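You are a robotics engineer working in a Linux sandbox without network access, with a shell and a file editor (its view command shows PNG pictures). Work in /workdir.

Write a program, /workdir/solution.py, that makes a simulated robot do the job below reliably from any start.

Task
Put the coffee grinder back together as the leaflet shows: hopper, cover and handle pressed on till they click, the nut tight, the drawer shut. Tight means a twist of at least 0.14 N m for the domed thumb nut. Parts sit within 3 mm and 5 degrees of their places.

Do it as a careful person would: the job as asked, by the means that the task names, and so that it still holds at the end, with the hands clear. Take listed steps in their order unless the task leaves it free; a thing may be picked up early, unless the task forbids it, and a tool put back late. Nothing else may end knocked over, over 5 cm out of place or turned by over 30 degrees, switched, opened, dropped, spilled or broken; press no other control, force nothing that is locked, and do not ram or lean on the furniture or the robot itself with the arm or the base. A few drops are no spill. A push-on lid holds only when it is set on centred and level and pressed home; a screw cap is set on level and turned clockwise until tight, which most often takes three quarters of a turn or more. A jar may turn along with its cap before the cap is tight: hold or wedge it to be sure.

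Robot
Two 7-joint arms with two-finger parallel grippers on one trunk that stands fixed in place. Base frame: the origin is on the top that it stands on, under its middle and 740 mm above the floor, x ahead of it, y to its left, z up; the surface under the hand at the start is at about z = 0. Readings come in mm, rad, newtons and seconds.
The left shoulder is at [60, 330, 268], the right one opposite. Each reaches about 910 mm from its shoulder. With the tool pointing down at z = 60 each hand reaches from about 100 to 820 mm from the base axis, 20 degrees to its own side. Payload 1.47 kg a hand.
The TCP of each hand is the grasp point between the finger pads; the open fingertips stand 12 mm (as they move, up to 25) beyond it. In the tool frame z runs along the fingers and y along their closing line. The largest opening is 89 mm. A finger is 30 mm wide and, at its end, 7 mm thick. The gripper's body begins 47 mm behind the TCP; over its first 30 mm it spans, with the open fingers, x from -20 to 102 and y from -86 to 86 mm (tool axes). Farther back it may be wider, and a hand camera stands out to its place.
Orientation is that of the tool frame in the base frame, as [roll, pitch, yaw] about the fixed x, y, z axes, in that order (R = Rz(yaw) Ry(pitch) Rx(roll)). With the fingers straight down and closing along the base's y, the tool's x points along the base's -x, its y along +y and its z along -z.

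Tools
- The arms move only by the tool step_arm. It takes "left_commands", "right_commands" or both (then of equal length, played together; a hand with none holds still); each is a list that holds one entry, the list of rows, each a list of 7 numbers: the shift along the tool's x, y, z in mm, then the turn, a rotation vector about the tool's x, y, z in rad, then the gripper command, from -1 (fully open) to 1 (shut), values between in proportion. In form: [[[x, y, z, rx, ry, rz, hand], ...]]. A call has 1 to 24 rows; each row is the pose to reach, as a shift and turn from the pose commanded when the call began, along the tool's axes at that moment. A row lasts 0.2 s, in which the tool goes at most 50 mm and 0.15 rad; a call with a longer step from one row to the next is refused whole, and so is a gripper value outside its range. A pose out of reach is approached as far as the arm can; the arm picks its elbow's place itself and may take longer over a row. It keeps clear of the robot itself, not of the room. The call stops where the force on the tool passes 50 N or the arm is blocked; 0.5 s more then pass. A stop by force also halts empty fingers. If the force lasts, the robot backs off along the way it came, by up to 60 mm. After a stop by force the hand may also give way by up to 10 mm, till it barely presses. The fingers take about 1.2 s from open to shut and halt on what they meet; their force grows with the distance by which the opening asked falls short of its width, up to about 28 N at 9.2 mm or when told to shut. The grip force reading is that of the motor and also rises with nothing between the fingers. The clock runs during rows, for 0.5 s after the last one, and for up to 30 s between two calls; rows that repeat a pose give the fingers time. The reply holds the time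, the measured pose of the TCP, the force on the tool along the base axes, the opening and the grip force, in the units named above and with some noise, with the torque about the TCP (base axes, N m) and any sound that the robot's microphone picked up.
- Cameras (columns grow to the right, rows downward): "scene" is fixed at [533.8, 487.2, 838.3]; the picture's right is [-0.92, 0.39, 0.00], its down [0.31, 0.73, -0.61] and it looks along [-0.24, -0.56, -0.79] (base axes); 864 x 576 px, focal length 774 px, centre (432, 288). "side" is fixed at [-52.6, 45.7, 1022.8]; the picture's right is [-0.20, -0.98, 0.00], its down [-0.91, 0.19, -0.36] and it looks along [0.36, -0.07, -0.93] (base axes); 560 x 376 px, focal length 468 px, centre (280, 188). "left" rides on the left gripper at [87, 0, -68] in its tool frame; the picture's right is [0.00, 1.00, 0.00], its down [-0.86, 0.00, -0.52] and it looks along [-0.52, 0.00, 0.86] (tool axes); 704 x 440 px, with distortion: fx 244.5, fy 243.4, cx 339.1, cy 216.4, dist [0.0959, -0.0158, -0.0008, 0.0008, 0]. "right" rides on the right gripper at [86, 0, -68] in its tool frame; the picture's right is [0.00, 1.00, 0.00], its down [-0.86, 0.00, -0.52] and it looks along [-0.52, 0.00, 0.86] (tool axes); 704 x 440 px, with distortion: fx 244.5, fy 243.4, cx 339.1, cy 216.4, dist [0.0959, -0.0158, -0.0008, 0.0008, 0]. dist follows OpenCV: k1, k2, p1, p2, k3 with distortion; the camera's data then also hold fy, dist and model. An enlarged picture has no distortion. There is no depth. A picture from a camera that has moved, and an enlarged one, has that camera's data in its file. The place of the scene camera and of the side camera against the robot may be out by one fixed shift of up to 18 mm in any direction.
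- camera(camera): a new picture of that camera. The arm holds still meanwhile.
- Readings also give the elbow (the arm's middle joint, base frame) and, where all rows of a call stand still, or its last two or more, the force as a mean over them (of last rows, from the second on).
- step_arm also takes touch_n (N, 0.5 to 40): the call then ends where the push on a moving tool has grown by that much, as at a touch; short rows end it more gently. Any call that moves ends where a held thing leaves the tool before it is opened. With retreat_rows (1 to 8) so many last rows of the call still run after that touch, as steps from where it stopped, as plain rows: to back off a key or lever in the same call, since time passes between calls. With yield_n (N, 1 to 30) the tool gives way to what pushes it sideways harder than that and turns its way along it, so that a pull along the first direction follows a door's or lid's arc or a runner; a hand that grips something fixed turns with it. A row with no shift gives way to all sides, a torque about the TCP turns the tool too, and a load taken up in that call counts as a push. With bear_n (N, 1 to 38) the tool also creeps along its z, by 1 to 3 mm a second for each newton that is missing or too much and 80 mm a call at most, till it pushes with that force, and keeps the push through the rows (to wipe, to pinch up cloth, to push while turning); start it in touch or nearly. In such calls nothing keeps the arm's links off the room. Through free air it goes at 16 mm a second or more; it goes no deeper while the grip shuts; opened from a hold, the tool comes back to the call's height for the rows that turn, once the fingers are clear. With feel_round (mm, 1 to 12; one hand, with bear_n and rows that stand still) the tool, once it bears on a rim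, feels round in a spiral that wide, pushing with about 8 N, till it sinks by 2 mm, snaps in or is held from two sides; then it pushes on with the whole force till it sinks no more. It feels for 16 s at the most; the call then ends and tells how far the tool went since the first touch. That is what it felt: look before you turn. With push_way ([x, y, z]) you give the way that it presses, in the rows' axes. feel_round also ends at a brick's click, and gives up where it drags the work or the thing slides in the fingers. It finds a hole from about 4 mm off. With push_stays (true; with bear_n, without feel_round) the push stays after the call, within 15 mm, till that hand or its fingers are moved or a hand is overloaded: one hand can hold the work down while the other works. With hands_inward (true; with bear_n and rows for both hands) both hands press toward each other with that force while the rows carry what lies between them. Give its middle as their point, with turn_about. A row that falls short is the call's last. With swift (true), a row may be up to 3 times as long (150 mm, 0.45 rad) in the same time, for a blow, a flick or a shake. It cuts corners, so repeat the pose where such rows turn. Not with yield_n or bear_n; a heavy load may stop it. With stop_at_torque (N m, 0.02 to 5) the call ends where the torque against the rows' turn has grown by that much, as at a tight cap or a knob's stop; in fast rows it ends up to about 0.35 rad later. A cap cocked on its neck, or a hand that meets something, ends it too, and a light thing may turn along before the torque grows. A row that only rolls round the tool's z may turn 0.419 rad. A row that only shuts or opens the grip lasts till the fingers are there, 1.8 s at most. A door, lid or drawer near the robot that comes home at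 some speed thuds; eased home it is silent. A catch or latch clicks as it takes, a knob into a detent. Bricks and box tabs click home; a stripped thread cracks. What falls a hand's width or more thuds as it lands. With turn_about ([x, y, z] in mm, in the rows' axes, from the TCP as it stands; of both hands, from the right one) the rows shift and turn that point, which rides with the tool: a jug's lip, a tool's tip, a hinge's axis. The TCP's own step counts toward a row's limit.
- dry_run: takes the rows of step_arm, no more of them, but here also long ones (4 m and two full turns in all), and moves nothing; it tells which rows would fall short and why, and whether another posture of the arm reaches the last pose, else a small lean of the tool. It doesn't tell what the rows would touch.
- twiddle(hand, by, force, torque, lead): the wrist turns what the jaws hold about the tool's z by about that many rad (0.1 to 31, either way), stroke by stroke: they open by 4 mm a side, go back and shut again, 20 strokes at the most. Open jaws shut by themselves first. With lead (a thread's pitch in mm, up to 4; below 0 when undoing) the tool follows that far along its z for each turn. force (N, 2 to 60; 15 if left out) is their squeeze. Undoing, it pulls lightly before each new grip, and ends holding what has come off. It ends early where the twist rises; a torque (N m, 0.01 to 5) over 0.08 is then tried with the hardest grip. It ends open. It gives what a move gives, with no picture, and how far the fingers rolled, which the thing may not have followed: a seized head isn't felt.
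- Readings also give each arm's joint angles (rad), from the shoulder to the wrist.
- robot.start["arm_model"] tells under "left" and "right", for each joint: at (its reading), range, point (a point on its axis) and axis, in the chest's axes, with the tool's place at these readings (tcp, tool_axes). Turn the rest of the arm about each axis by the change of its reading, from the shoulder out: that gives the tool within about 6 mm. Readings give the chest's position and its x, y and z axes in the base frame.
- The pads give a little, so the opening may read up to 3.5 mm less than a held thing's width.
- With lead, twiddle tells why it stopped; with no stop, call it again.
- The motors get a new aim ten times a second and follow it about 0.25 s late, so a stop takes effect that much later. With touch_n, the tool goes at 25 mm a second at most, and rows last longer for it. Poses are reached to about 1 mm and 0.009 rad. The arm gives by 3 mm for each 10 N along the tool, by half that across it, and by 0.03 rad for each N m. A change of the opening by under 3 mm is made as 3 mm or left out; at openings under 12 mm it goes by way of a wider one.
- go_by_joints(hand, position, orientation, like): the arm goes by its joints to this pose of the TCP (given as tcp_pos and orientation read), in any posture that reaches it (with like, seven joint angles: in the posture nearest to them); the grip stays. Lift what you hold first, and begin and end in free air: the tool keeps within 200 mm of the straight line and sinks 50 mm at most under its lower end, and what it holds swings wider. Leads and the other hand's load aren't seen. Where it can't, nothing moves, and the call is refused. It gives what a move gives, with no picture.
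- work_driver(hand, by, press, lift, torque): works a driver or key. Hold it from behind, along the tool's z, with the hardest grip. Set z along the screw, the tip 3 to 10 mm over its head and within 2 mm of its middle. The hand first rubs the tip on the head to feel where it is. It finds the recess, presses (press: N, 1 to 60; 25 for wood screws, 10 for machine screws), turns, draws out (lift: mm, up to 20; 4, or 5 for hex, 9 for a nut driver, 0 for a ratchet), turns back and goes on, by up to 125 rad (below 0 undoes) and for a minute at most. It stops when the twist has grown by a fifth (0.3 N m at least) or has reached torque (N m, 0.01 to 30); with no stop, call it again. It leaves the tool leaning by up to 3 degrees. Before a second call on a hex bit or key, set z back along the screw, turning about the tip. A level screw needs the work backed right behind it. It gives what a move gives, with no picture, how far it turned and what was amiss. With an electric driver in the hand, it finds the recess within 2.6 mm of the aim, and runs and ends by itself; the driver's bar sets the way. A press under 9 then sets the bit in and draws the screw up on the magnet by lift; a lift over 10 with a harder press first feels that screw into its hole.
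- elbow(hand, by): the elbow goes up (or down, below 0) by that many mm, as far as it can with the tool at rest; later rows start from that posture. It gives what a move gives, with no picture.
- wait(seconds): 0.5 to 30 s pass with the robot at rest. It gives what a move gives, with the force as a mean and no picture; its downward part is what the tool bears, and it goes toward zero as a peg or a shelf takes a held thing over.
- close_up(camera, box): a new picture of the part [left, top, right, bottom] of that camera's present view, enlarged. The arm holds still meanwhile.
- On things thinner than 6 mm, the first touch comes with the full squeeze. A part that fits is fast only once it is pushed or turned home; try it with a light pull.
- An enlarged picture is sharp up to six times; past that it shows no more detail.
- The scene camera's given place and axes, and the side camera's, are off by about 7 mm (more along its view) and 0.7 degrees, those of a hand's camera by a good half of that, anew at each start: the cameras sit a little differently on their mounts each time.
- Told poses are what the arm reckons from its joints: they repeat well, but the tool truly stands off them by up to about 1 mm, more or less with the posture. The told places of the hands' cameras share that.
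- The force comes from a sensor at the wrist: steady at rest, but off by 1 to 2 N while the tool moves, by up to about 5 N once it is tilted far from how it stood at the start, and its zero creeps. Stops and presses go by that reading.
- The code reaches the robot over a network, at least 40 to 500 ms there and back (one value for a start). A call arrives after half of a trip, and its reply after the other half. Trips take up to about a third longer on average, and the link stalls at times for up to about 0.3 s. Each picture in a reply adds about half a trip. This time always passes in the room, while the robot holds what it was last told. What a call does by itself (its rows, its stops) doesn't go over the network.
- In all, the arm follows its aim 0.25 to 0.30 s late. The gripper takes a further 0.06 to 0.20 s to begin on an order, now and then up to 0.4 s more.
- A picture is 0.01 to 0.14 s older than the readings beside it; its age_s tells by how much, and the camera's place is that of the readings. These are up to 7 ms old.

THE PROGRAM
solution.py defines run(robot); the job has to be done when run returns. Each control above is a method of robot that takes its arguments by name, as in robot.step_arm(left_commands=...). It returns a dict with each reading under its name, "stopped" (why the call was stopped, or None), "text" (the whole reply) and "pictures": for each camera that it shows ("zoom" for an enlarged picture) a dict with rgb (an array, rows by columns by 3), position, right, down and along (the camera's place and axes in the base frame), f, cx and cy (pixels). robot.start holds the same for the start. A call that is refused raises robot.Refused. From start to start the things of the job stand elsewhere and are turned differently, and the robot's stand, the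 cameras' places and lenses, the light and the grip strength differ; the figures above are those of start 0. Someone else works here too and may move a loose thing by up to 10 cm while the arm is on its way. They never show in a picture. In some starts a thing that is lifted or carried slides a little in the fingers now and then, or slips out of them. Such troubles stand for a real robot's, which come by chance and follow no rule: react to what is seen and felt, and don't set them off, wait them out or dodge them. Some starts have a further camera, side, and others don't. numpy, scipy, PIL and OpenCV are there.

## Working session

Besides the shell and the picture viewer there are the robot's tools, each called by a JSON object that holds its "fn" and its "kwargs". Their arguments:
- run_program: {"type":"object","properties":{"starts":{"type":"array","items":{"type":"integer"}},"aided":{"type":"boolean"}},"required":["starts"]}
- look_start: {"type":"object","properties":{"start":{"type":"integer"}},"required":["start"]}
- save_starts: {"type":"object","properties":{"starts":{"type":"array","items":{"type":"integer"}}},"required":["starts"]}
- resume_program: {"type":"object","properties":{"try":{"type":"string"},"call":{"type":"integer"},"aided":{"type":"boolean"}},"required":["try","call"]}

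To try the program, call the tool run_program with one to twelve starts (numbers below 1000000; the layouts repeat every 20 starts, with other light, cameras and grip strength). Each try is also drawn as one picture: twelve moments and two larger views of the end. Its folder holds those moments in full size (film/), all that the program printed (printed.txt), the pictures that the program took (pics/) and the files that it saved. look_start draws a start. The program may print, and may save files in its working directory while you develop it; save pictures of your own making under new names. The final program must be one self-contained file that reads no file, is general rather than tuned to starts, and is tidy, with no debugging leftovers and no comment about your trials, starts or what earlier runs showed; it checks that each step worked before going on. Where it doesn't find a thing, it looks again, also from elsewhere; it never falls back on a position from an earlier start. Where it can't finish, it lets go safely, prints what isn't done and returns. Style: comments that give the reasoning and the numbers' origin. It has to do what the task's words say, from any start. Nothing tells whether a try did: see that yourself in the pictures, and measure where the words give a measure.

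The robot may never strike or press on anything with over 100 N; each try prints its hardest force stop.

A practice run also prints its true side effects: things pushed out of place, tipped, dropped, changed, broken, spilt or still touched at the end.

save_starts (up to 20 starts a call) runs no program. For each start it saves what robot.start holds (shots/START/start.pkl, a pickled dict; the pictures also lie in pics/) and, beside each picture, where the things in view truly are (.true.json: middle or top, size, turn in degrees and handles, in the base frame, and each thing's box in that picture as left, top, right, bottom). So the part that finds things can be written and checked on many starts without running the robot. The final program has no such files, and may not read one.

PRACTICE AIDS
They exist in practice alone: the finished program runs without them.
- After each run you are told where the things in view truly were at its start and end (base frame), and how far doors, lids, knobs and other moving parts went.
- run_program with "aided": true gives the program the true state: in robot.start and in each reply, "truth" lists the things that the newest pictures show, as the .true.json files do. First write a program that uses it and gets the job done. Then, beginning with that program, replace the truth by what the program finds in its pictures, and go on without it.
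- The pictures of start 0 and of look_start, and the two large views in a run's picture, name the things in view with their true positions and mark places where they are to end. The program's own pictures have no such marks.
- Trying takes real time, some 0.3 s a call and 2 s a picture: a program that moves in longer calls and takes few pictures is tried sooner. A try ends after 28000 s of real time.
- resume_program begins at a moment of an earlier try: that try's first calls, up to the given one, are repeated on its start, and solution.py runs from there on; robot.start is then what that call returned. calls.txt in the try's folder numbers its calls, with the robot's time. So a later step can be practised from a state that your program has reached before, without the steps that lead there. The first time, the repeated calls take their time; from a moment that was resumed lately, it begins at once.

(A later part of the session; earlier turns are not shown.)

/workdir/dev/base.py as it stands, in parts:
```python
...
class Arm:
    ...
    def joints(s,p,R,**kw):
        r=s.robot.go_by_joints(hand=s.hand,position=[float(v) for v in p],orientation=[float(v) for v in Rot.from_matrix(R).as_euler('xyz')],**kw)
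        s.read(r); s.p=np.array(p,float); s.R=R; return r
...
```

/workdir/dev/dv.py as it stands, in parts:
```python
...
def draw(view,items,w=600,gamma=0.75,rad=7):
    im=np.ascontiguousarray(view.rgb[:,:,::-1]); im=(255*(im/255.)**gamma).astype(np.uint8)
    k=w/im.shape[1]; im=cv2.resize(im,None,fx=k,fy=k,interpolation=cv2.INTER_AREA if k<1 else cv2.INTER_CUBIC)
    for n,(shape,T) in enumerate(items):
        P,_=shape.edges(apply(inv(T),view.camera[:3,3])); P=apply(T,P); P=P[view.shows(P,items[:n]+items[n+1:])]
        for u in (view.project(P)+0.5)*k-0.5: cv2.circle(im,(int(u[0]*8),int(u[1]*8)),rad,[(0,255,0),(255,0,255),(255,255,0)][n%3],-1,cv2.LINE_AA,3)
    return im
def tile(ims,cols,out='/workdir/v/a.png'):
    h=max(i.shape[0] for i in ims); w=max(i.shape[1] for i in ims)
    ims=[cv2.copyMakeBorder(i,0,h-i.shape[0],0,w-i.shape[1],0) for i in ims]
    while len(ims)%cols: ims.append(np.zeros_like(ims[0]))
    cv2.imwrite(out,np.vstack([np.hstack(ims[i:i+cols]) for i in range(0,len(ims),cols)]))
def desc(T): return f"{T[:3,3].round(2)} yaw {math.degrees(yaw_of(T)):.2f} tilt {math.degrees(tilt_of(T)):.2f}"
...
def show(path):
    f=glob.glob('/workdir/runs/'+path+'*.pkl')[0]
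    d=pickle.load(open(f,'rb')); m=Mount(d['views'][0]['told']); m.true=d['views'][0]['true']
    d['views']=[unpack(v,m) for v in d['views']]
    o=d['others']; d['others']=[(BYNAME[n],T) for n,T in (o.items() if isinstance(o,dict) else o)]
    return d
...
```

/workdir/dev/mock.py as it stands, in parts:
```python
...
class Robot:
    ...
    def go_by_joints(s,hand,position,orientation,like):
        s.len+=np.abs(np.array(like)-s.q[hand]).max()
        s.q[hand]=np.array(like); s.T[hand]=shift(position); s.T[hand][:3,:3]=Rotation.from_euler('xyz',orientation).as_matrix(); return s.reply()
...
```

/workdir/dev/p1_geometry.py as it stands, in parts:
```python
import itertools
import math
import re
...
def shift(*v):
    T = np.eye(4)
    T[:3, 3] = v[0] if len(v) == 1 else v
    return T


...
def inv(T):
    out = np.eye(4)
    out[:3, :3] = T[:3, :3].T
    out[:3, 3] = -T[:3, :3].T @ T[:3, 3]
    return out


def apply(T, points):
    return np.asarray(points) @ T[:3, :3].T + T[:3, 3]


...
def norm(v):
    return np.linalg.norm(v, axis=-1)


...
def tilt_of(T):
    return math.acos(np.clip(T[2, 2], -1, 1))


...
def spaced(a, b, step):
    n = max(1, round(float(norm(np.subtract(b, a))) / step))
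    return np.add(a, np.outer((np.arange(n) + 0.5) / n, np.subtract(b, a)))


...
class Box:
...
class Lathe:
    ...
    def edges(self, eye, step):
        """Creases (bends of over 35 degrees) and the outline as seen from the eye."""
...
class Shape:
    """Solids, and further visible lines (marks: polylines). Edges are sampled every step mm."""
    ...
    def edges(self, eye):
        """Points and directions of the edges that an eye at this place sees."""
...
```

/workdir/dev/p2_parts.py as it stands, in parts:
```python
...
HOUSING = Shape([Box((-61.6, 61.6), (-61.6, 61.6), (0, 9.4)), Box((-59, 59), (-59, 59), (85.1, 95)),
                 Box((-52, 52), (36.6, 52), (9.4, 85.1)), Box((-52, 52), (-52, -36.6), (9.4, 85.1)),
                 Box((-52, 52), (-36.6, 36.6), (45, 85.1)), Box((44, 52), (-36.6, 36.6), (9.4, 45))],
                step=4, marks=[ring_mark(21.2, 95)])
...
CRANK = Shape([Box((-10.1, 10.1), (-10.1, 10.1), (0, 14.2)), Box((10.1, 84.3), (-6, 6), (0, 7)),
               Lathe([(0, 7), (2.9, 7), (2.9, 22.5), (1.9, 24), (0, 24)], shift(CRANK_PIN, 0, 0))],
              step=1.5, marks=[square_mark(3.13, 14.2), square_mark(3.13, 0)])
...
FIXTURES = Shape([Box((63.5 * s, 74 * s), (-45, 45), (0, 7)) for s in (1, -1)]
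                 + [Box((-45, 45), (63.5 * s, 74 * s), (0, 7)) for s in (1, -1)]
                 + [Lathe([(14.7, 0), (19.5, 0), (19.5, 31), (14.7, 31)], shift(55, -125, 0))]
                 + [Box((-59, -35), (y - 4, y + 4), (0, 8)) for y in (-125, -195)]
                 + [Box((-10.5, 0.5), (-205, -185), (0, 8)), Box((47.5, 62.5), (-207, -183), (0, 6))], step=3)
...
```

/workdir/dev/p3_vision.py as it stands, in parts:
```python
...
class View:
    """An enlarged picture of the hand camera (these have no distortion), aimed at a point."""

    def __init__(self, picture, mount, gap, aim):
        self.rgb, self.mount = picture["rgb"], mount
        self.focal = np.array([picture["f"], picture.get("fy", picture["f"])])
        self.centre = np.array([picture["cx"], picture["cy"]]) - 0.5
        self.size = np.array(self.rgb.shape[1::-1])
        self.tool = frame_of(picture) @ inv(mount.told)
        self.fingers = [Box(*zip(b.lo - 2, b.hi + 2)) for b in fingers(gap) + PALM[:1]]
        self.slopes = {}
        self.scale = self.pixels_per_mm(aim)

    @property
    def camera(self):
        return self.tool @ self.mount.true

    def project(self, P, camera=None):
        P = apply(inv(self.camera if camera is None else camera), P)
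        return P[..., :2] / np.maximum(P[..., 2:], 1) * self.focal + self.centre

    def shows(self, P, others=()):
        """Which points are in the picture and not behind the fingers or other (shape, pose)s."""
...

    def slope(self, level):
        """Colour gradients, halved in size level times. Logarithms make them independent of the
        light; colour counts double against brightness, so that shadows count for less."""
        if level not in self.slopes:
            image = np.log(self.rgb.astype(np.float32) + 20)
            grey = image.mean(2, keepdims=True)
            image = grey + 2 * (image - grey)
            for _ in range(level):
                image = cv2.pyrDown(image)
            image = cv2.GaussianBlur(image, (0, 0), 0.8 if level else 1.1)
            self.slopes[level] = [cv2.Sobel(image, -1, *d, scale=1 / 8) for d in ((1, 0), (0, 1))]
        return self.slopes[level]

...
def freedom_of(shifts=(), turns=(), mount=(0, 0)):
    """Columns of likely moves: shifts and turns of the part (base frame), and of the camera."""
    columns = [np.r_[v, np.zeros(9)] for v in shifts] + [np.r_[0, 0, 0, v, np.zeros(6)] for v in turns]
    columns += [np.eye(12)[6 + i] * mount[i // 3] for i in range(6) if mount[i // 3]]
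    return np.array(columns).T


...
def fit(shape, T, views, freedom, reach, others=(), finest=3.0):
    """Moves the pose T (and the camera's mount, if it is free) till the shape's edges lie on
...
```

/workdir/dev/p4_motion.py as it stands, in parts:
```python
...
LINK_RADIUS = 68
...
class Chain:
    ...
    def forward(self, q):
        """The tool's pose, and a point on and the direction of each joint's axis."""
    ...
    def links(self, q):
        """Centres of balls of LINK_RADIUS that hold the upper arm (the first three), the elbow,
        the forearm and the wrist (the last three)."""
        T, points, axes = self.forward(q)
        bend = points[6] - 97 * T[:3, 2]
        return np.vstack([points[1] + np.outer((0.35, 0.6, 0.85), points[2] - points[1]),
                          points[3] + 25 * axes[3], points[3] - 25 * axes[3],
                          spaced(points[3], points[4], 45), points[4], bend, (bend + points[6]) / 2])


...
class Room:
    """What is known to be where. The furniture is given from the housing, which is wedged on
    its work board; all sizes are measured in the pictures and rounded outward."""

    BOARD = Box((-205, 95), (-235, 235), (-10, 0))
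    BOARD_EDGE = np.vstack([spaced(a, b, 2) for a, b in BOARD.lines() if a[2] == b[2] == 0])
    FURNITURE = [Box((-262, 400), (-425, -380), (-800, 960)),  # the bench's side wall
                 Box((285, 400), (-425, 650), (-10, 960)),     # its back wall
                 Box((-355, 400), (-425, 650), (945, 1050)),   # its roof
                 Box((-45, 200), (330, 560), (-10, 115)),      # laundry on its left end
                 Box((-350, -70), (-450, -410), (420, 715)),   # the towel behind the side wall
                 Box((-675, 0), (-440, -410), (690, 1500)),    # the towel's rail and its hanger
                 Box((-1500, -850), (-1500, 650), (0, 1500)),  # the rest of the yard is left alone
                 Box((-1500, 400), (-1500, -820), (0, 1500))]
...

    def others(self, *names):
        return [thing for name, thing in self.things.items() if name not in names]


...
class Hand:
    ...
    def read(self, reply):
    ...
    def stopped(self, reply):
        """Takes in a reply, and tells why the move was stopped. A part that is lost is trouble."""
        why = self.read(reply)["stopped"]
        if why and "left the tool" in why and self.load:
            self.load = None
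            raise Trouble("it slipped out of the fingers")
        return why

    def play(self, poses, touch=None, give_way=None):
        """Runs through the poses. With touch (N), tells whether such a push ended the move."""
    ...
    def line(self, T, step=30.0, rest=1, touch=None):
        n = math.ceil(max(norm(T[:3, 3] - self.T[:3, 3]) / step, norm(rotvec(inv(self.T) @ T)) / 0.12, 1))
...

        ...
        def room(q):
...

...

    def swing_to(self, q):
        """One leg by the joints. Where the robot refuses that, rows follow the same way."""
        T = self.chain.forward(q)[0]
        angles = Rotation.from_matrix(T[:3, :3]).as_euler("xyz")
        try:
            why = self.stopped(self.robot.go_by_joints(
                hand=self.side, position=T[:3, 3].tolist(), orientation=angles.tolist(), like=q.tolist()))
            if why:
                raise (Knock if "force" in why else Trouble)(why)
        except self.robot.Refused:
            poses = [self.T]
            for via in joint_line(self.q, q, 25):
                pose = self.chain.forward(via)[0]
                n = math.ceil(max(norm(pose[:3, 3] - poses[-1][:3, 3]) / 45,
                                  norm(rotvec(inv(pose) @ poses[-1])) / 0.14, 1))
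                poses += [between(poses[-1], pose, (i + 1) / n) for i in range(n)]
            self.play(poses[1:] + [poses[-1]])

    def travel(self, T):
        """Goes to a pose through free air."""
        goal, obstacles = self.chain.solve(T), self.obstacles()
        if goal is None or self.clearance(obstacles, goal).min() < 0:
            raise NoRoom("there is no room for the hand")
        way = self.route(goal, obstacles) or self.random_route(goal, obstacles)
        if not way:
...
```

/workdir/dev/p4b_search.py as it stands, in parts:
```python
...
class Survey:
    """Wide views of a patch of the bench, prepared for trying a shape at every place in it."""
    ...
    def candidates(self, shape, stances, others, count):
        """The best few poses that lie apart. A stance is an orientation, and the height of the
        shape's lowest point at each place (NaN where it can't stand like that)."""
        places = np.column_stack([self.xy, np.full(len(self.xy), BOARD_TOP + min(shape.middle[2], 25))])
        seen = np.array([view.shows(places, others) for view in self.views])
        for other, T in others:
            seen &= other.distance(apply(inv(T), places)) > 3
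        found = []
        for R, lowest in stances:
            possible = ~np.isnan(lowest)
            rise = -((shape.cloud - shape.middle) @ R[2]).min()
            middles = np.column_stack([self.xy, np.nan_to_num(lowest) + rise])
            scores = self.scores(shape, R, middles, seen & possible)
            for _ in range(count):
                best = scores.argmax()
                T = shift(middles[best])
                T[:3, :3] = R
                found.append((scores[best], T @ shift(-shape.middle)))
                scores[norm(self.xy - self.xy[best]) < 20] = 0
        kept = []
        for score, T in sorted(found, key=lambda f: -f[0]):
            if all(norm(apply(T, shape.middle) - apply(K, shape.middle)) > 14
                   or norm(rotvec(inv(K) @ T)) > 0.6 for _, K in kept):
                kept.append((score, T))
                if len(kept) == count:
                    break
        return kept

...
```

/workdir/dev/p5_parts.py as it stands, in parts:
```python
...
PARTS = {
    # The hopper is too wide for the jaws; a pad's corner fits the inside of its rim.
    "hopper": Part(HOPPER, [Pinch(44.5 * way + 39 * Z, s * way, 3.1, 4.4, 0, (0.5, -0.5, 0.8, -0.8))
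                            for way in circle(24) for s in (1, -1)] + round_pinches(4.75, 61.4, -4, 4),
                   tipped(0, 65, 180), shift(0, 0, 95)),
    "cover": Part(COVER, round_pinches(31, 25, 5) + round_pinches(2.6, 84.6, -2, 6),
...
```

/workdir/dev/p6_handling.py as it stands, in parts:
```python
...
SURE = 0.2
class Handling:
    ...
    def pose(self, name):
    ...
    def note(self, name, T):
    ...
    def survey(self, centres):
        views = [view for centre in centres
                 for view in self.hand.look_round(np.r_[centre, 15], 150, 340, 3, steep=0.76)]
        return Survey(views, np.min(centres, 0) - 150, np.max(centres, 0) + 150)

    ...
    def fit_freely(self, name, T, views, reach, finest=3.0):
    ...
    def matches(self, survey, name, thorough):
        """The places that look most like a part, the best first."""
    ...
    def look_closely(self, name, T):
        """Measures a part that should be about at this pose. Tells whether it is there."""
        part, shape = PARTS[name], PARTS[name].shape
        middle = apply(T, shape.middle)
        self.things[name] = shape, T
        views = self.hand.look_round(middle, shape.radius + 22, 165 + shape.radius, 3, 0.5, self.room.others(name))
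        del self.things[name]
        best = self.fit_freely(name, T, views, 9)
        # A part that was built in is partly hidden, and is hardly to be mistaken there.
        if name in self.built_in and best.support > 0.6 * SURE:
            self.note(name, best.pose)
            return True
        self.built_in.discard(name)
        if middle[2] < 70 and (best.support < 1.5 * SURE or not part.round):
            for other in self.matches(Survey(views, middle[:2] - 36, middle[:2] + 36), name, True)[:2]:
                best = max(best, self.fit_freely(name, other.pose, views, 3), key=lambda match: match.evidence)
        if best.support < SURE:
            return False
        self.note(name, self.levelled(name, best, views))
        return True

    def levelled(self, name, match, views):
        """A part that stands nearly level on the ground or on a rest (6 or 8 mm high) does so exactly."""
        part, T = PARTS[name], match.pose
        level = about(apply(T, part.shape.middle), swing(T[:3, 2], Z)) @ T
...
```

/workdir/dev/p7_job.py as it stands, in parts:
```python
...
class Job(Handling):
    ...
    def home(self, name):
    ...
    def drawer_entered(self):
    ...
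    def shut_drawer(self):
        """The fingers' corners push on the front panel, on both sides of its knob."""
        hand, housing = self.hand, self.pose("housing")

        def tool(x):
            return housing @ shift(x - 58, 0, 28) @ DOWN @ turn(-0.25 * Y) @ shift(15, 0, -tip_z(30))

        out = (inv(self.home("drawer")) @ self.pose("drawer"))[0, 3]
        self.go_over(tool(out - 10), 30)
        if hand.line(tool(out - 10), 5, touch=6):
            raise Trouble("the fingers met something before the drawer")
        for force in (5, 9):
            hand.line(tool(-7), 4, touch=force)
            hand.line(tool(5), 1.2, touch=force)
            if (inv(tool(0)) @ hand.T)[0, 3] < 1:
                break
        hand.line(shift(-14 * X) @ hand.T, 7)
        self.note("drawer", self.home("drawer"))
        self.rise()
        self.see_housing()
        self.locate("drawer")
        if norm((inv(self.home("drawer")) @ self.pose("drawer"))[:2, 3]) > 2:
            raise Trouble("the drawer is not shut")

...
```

```bash
cd /workdir; mkdir -p dev/old/v2; cp dev/p[1-7]*.py dev/old/v2/; python3 - <<'E'
def sub(p,a,b):
    s=open(p).read(); assert s.count(a)==1,(p,a,s.count(a)); open(p,'w').write(s.replace(a,b))
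sub('dev/p1_geometry.py','import itertools\n','import copy\nimport itertools\n')
p='dev/p3_vision.py'
sub(p,'''    """An enlarged picture of the hand camera (these have no distortion), aimed at a point."""

''','''    """An enlarged picture of the hand camera (these have no distortion), aimed at a point."""

    known = ()  # ends of the lines in the picture whose edges are left out

''')
sub(p,'''    def slope(self, level):
''','''    def without(self, things):
        """The same view, blind to the edges of these (shape, pose)s: a batten looks much like the crank."""
        view = copy.copy(self)
        view.slopes, view.known = {}, []
        for shape, T in things:
            P, tangent = shape.edges(apply(inv(T), self.camera[:3, 3]))
            seen = self.shows(apply(T, P), [thing for thing in things if thing[0] is not shape])
            view.known += zip(*(self.project(apply(T, P + s * shape.step * tangent)[seen]) for s in (-0.5, 0.5)))
        return view

    def slope(self, level):
''')
sub(p,'''            self.slopes[level] = [cv2.Sobel(image, -1, *d, scale=1 / 8) for d in ((1, 0), (0, 1))]
''','''            gx, gy = (cv2.Sobel(image, -1, *d, scale=1 / 8) for d in ((1, 0), (0, 1)))
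            if self.known:
                normals, size = np.zeros((*image.shape[:2], 2), np.float32), 2 ** level
                for a, b in self.known:
                    cv2.line(normals, np.round(a / size).astype(int), np.round(b / size).astype(int),
                             (b - a)[::-1] * [1, -1] / norm(b - a), round(4 * self.scale / size) + 2)
                nx, ny = normals[..., :1], normals[..., 1:]
                across = gx * nx + gy * ny
                gx, gy = gx - across * nx, gy - across * ny
            self.slopes[level] = gx, gy
''')
p='dev/p4_motion.py'
sub(p,'''        """Centres of balls of LINK_RADIUS that hold the upper arm (the first three), the elbow,
        the forearm and the wrist (the last three)."""
        T, points, axes = self.forward(q)
        bend = points[6] - 97 * T[:3, 2]
        return np.vstack([points[1] + np.outer((0.35, 0.6, 0.85), points[2] - points[1]),
                          points[3] + 25 * axes[3], points[3] - 25 * axes[3],
                          spaced(points[3], points[4], 45), points[4], bend, (bend + points[6]) / 2])
''','''        """Centres of balls of LINK_RADIUS that hold the upper arm (the first three), the elbow, the
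        forearm and the wrist (the last three). The forearm bulges outward at both its ends."""
        T, points, axes = self.forward(q)
        elbow, wrist, bend = points[3], points[4], points[6] - 97 * T[:3, 2]
        outward, middle = -self.mirror * axes[3], wrist - self.mirror * 200 * axes[4]
        return np.vstack([points[1] + np.outer((0.35, 0.6, 0.85), points[2] - points[1]),
                          elbow - 25 * outward, elbow + 60 * outward, spaced(elbow + 60 * outward, middle, 55),
                          spaced(middle, wrist - self.mirror * 35 * axes[5], 45), wrist, bend, (bend + points[6]) / 2])
''')
sub(p,'''    def swing_to(self, q):
        """One leg by the joints. Where the robot refuses that, rows follow the same way."""
        T = self.chain.forward(q)[0]
        angles = Rotation.from_matrix(T[:3, :3]).as_euler("xyz")
        try:
            why = self.stopped(self.robot.go_by_joints(
                hand=self.side, position=T[:3, 3].tolist(), orientation=angles.tolist(), like=q.tolist()))
            if why:
                raise (Knock if "force" in why else Trouble)(why)
        except self.robot.Refused:
''','''    def by_joints(self, q):
        T = self.chain.forward(q)[0]
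        angles = Rotation.from_matrix(T[:3, :3]).as_euler("xyz")
        return self.stopped(self.robot.go_by_joints(
            hand=self.side, position=T[:3, 3].tolist(), orientation=angles.tolist(), like=q.tolist()))

    def swing_to(self, q):
        """One leg by the joints. Where the robot refuses that, rows follow the same way.
        A blocked arm goes back the way it came, so that it doesn't stay leaning on anything."""
        came_from = self.q
        try:
            why = self.by_joints(q)
        except self.robot.Refused:
''')
sub(p,'''            self.play(poses[1:] + [poses[-1]])

''','''            self.play(poses[1:] + [poses[-1]])
            return
        if why and "blocked" in why:
            self.by_joints(came_from)
        if why:
            raise (Knock if "force" in why or "blocked" in why else Trouble)(why)

''')
sub(p,'''    def others(self, *names):
''','''    def fixed(self):
        """The (shape, pose)s of what is not loose."""
        return [self.things["housing"], self.things["fixtures"], (self.BOARD_SHAPE, self.bench)]

    def others(self, *names):
''')
sub(p,'''    BOARD_EDGE = ''','''    BOARD_SHAPE = Shape([BOARD], step=8)
    BOARD_EDGE = ''')
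p='dev/p4b_search.py'
sub(p,"seen = np.array([view.shows(places, others) for view in self.views])","seen = np.array([view.shows(places, others) for view in self.views], bool).reshape(-1, len(places))")
p='dev/p6_handling.py'
sub(p,'''        views = [view for centre in centres
''','''        views = [view.without(self.room.fixed()) for centre in centres
''')
sub(p,'''        best = self.fit_freely(name, T, views, 9)
        # A part that was built in is partly hidden, and is hardly to be mistaken there.
        if name in self.built_in and best.support > 0.6 * SURE:
            self.note(name, best.pose)
            return True
        self.built_in.discard(name)
        if middle[2] < 70 and (best.support < 1.5 * SURE or not part.round):
            for other in self.matches(Survey(views, middle[:2] - 36, middle[:2] + 36), name, True)[:2]:
                best = max(best, self.fit_freely(name, other.pose, views, 3), key=lambda match: match.evidence)
        if best.support < SURE:
            return False
        self.note(name, self.levelled(name, best, views))
''','''        # A part that was built in is partly hidden, and is hardly to be mistaken there.
        if name in self.built_in:
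            best = self.fit_freely(name, T, views, 9)
            if best.support > 0.6 * SURE:
                self.note(name, best.pose)
                return True
            self.built_in.discard(name)
        bare = [view.without(self.room.fixed()) for view in views]
        best = self.fit_freely(name, T, bare, 9)
        if middle[2] < 70 and (best.support < 1.5 * SURE or not part.round):
            for other in self.matches(Survey(bare, middle[:2] - 36, middle[:2] + 36), name, True)[:2]:
                best = max(best, self.fit_freely(name, other.pose, bare, 3), key=lambda match: match.evidence)
        if best.support < SURE:
            return False
        self.note(name, self.levelled(name, self.fit_freely(name, best.pose, views, 3), views))
''')
p='dev/p7_job.py'
sub(p,'''        if norm((inv(self.home("drawer")) @ self.pose("drawer"))[:2, 3]) > 2:
''','''        if not self.drawer_entered() or (inv(self.home("drawer")) @ self.pose("drawer"))[0, 3] < -2.3:
''')
E
cat > dev/t26.py <<'E'
exec(open('/workdir/dev/dv.py').read())
# supports raw vs. without known edges for all look_closely fits
import re
for run in sys.argv[1:]:
    seen=set()
    for f in sorted(glob.glob(f'/workdir/runs/{run}/show_*.pkl')):
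        d0=pickle.load(open(f,'rb'))
        if len(d0['views'])<2 or d0['name'] in('housing','spindle') or d0['T2'][2,3]>60: continue
        key=(f.split('show_')[1][:4],tuple(np.round(apply(d0['T2'],PARTS[d0['name']].shape.middle)/3)))
        if key in seen: continue
        seen.add(key)
        d=show(f[len('/workdir/runs/'):-4]); sh=PARTS[d['name']].shape
        H=[T for s,T in d['others'] if s is HOUSING][0]
        fx=[(HOUSING,H),(FIXTURES,d['bench']),(Room.BOARD_SHAPE,d['bench'])]
        fr=freedom_of(2.5*np.eye(3),0.07*np.eye(3))
        t=time.process_time()
        out=[fit(sh,d['T2'],vs,fr,3,d['others']) for vs in(d['views'],[v.without(fx[:2]) for v in d['views']],[v.without(fx) for v in d['views']])]
        print(run,f.split('show_')[1][:8],d['name'],apply(d['T2'],sh.middle).round(),f"t{math.degrees(tilt_of(d['T2'])):.0f}",' '.join(f'{m.support:.2f}' for m in out),f'{time.process_time()-t:.1f}s',flush=True)
E
(python3 dev/t26.py 042_start42 > /tmp/a.txt 2>&1 &  python3 dev/t26.py 042_start47 > /tmp/b.txt 2>&1; wait); cat /tmp/a.txt /tmp/b.txt | cut -c5-
```

```text
start42 0073_003 drawer [ 234. -240.   29.] t0 0.36 0.36 0.34 0.4s
start42 0073_005 drawer [ 248. -224.   28.] t1 0.26 0.26 0.24 0.3s
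start42 0079_006 ring [262. -54.  26.] t0 0.58 0.58 0.55 0.3s
start42 0114_010 ring [403. 226.  16.] t0 0.60 0.60 0.59 0.3s
start42 0121_011 crank [357. -71.  16.] t2 0.14 0.02 0.02 0.3s
start42 0121_012 crank [350. -49.  26.] t32 0.19 0.06 0.06 0.3s
start42 0121_013 crank [354. -42.  25.] t179 0.21 0.09 0.09 0.3s
start42 0141_015 crank [355. -45.  23.] t175 0.22 0.11 0.11 0.3s
start42 0141_016 crank [352. -59.  16.] t93 0.15 0.04 0.04 0.3s
start42 0141_017 crank [359. -49.  19.] t99 0.05 0.03 0.03 0.3s
start42 0154_018 drawer [ 234. -240.   29.] t1 0.34 0.34 0.32 0.3s
start42 0154_020 drawer [ 234. -240.   28.] t176 0.34 0.34 0.33 0.3s
start42 0160_021 crank [351. -41.  15.] t179 0.24 0.11 0.11 0.3s
start42 0160_022 crank [352. -51.  19.] t9 0.06 0.04 0.04 0.3s
start42 0160_023 crank [353. -50.  11.] t170 0.10 0.03 0.03 0.3s
start42 0181_025 crank [352. -40.   7.] t179 0.25 0.03 0.03 0.3s
start42 0181_026 crank [352. -61.  25.] t2 0.20 0.01 0.01 0.3s
start42 0181_027 crank [352. -28.  19.] t92 0.08 0.05 0.05 0.3s
start42 0212_029 drawer [ 234. -240.   29.] t1 0.33 0.33 0.32 0.3s
start42 0212_031 drawer [ 234. -240.   28.] t176 0.33 0.33 0.33 0.3s
start42 0218_032 crank [353. -58.  23.] t4 0.12 0.03 0.03 0.3s
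start42 0218_033 crank [352. -52.  26.] t4 0.14 0.08 0.08 0.3s
start42 0218_034 crank [347. -46.  18.] t92 0.11 0.06 0.06 0.3s
start42 0232_035 crank [353. -51.   7.] t178 0.15 0.06 0.06 0.3s
start42 0232_036 crank [344. -62.  21.] t83 0.20 0.11 0.11 0.3s
start42 0232_037 crank [356. -58.  21.] t2 0.13 0.07 0.07 0.3s
start42 0262_039 drawer [ 234. -240.   29.] t1 0.39 0.39 0.37 0.3s
start42 0262_041 drawer [ 234. -240.   28.] t176 0.29 0.29 0.29 0.3s
start42 0269_042 crank [343. -58.  16.] t87 0.17 0.04 0.04 0.3s
start42 0269_043 crank [350. -58.  20.] t29 0.21 0.02 0.02 0.3s
start42 0269_044 crank [353. -51.  24.] t2 0.17 0.02 0.02 0.3s
start42 0283_045 crank [424.   9.  21.] t176 0.20 0.08 0.08 0.3s
start42 0283_046 crank [425.  16.  27.] t3 0.20 0.02 0.02 0.3s
start42 0283_047 crank [425.   8.  20.] t71 0.08 0.04 0.04 0.3s
start42 0327_051 drawer [346. -55.  37.] t7 0.24 0.24 0.24 0.3s
start42 0349_053 drawer [404. -55.  40.] t2 0.22 0.28 0.28 0.2s
start42 0357_054 ring [403. 226.  16.] t0 0.59 0.59 0.56 0.3s
start42 0461_064 hopper [523. 196.  26.] t10 0.25 0.25 0.25 0.3s
start42 0461_066 hopper [516. 198.  33.] t59 0.03 0.03 0.04 0.3s
start42 0540_072 cover [344. 116.  28.] t0 0.38 0.38 0.38 0.3s
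start42 0649_082 collar [ 476. -250.   20.] t0 0.42 0.30 0.30 0.3s
start42 0707_089 washer [ 416. -250.   20.] t1 0.44 0.23 0.23 0.2s
start42 0771_096 crank [424.  15.  27.] t3 0.17 0.11 0.11 0.3s
start42 0771_097 crank [417.  16.  18.] t31 0.21 0.03 0.03 0.3s
start42 0771_098 crank [424.  13.  25.] t11 0.14 0.11 0.11 0.3s
start42 0831_099 crank [ 436. -306.    9.] t88 0.32 0.32 0.32 0.3s
start42 0831_101 crank [ 435. -323.    8.] t94 0.20 0.20 0.20 0.3s
start42 0882_107 crank [323. 125.  18.] t91 0.35 0.35 0.35 0.3s
start42 0882_109 crank [313. 111.  18.] t86 0.28 0.28 0.28 0.3s
start42 0916_113 crank [324. 126.  22.] t1 0.34 0.34 0.34 0.3s
start42 0916_115 crank [328. 127.  28.] t46 0.11 0.11 0.11 0.3s
start42 0965_120 nut [ 421. -179.   18.] t0 0.40 0.40 0.40 0.3s
start42 1092_129 handle [263.  36.  26.] t0 0.61 0.61 0.61 0.2s
start47 0072_003 drawer [ 243. -287.   29.] t1 0.28 0.28 0.26 0.3s
start47 0072_005 drawer [ 243. -287.   25.] t176 0.22 0.22 0.21 0.3s
start47 0078_006 ring [280. -47.  26.] t0 0.58 0.58 0.58 0.3s
start47 0111_010 ring [422. 106.  26.] t0 0.57 0.57 0.57 0.3s
start47 0155_014 drawer [346. -54.  37.] t7 0.25 0.25 0.25 0.3s
start47 0177_016 drawer [405. -52.  39.] t1 0.28 0.24 0.24 0.2s
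start47 0186_017 drawer [404. -54.  39.] t1 0.27 0.21 0.21 0.2s
start47 0210_019 drawer [405. -53.  40.] t1 0.23 0.21 0.21 0.2s
start47 0219_020 drawer [404. -54.  39.] t1 0.25 0.22 0.22 0.2s
start47 0243_022 drawer [403. -54.  41.] t1 0.22 0.20 0.20 0.2s
start47 0250_023 ring [422. 106.  26.] t0 0.58 0.58 0.58 0.3s
start47 0339_033 hopper [517. 180.  27.] t12 0.26 0.26 0.26 0.3s
start47 0339_035 hopper [508. 190.  33.] t67 0.04 0.04 0.04 0.3s
start47 0420_041 cover [297. 113.  28.] t0 0.39 0.39 0.39 0.3s
start47 0532_051 collar [ 476. -250.   20.] t1 0.44 0.28 0.28 0.3s
start47 0594_058 washer [ 440. -258.   12.] t0 0.49 0.48 0.48 0.2s
start47 0655_065 crank [417.  12.  21.] t3 0.15 0.08 0.08 0.3s
start47 0655_066 crank [423.  13.  24.] t6 0.16 0.21 0.21 0.3s
start47 0655_067 crank [425.   5.  17.] t72 0.20 0.09 0.09 0.3s
start47 0674_068 crank [416.   8.  16.] t170 0.05 0.16 0.16 0.3s
start47 0674_069 crank [418.  19.  31.] t4 0.22 0.13 0.13 0.3s
start47 0674_070 crank [435.  23.  19.] t179 0.18 0.11 0.11 0.3s
start47 0710_074 crank [418.  16.  27.] t7 0.12 0.07 0.07 0.3s
start47 0710_075 crank [417.  12.  25.] t5 0.17 0.05 0.05 0.3s
start47 0710_076 crank [405.  13.  24.] t3 0.16 0.09 0.09 0.3s
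start47 0757_080 crank [405.  13.  23.] t4 0.19 0.07 0.07 0.3s
start47 0757_081 crank [424.  12.  22.] t5 0.22 0.09 0.09 0.3s
start47 0757_082 crank [425.  12.  21.] t7 0.14 0.07 0.07 0.3s
start47 0771_083 crank [352. -39.  19.] t13 0.08 0.04 0.04 0.3s
start47 0771_084 crank [347. -54.  24.] t36 0.15 0.04 0.04 0.3s
start47 0771_085 crank [351. -38.  28.] t9 0.14 0.04 0.04 0.3s
start47 0825_086 crank [ 390. -271.   25.] t40 0.39 0.36 0.35 0.3s
start47 0825_088 crank [ 385. -268.   23.] t4 0.16 0.14 0.13 0.3s
start47 0887_095 nut [ 503. -309.    8.] t0 0.33 0.33 0.33 0.2s
```

```bash
cd /workdir; cat > dev/t27.py <<'E'
exec(open('/workdir/dev/dv.py').read())
ims=[]
for f in ('042_start47/show_0655_066','042_start47/show_0674_068'):
    d=show(f); H=[T for s,T in d['others'] if s is HOUSING][0]; print(desc(H),d['bench'][:3,3])
    ims+=[draw(v,[(CRANK,d['T2']),(FIXTURES,d['bench'])],w=560,rad=9) for v in d['views']]
tile(ims,3)
E
python3 dev/t27.py
```

```text
[421.64 -54.12  10.  ] yaw 0.44 tilt 0.00 [421.64 -54.12  10.  ]
[421.64 -54.12  10.  ] yaw 0.44 tilt 0.00 [421.64 -54.12  10.  ]
```

View /workdir/v/a.png

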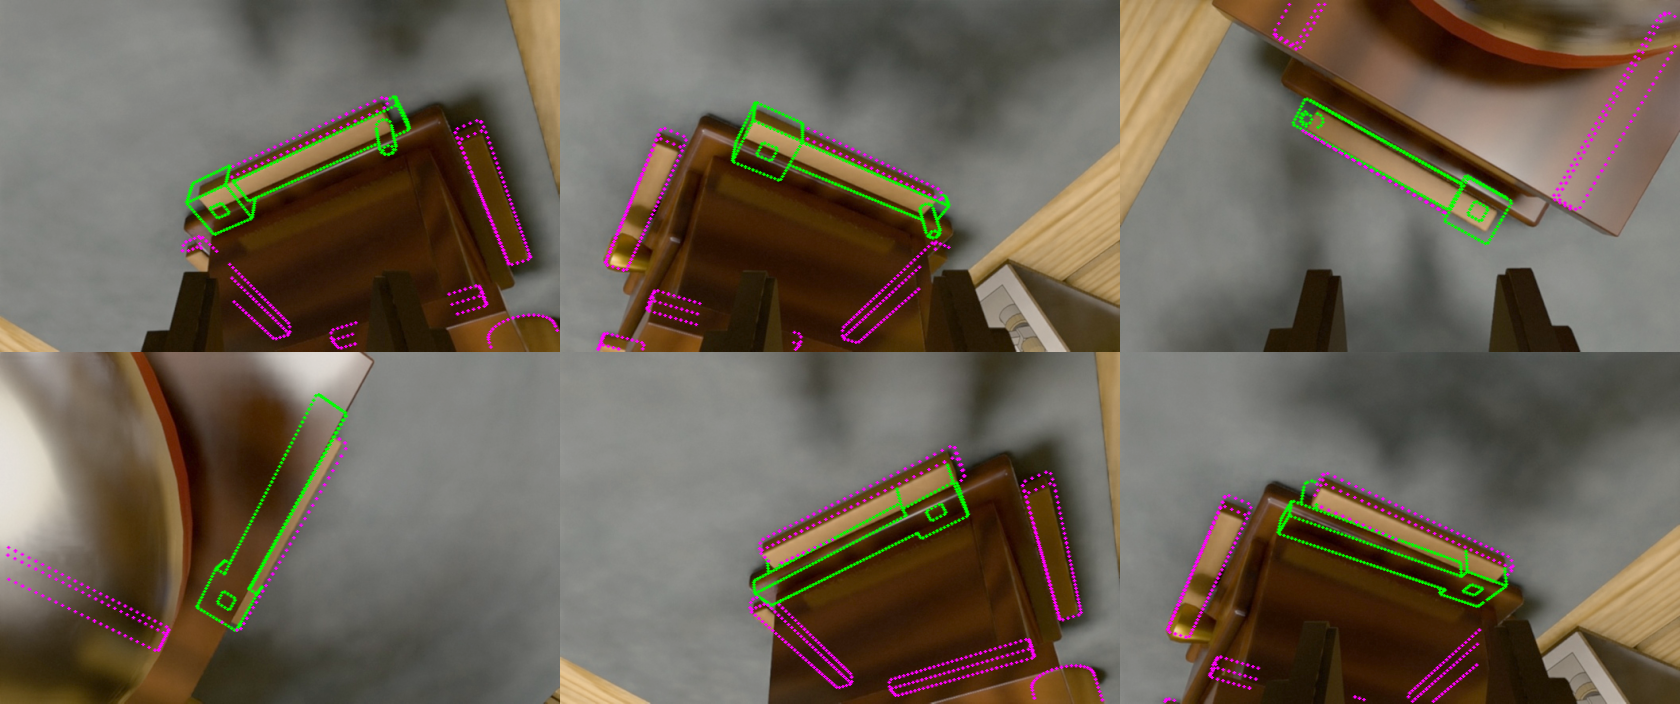

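```bash
cd /workdir; cat > dev/t27.py <<'E'
exec(open('/workdir/dev/dv.py').read())
from scipy.optimize import minimize
D=[]
for r in ('042_start47','042_start42','041_start27','040_start30'):
    f=sorted(glob.glob(f'/workdir/runs/{r}/show_*housing.pkl'))[1]
    d=show(f[len('/workdir/runs/'):-4]); D.append(d); print(f,len(d['views']),desc(d['T2']))
def bat(a,b,h,L): return Shape([Box((a*s,b*s),(-L,L),(0,h)) for s in(1,-1)]+[Box((-L,L),(a*s,b*s),(0,h)) for s in(1,-1)],step=3)
def score(p):
    sh=bat(*p); out=[]
    for d in D:
        m=fit(sh,shift(d['T2'][:3,3]),d['views'],freedom_of([X,Y]),2.5,[(HOUSING,d['T2'])]); out.append(m.support)
    return np.mean(out)
for b in (70,71,72,73,74):
    print(b,[round(score((63,b,h,45)),3) for h in (5,6,7,8)],flush=True)
print([(L,round(score((63,72,6,L)),3)) for L in (40,42,43,44,45,46,48)])
print([(a,round(score((a,72,6,45)),3)) for a in (61.5,62,63,64)])
E
python3 dev/t27.py
```

```text
/workdir/runs/042_start47/show_0024_002_housing.pkl 6 [420.59 -54.39   9.94] yaw 0.30 tilt 0.00
/workdir/runs/042_start42/show_0024_002_housing.pkl 6 [420.95 -54.66   9.97] yaw 0.73 tilt 0.00
/workdir/runs/041_start27/show_0023_002_housing.pkl 6 [421.17 -55.06   9.92] yaw -0.15 tilt 0.00
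/workdir/runs/040_start30/show_0023_002_housing.pkl 6 [420.19 -56.22  10.21] yaw -0.31 tilt 0.00
70 [np.float64(0.173), np.float64(0.187), np.float64(0.183), np.float64(0.161)]
71 [np.float64(0.176), np.float64(0.189), np.float64(0.179), np.float64(0.146)]
72 [np.float64(0.152), np.float64(0.153), np.float64(0.174), np.float64(0.196)]
73 [np.float64(0.38), np.float64(0.41), np.float64(0.396), np.float64(0.346)]
74 [np.float64(0.241), np.float64(0.217), np.float64(0.223), np.float64(0.217)]
[(40, np.float64(0.165)), (42, np.float64(0.151)), (43, np.float64(0.153)), (44, np.float64(0.159)), (45, np.float64(0.153)), (46, np.float64(0.147)), (48, np.float64(0.124))]
[(61.5, np.float64(0.18)), (62, np.float64(0.277)), (63, np.float64(0.153)), (64, np.float64(0.185))]
```

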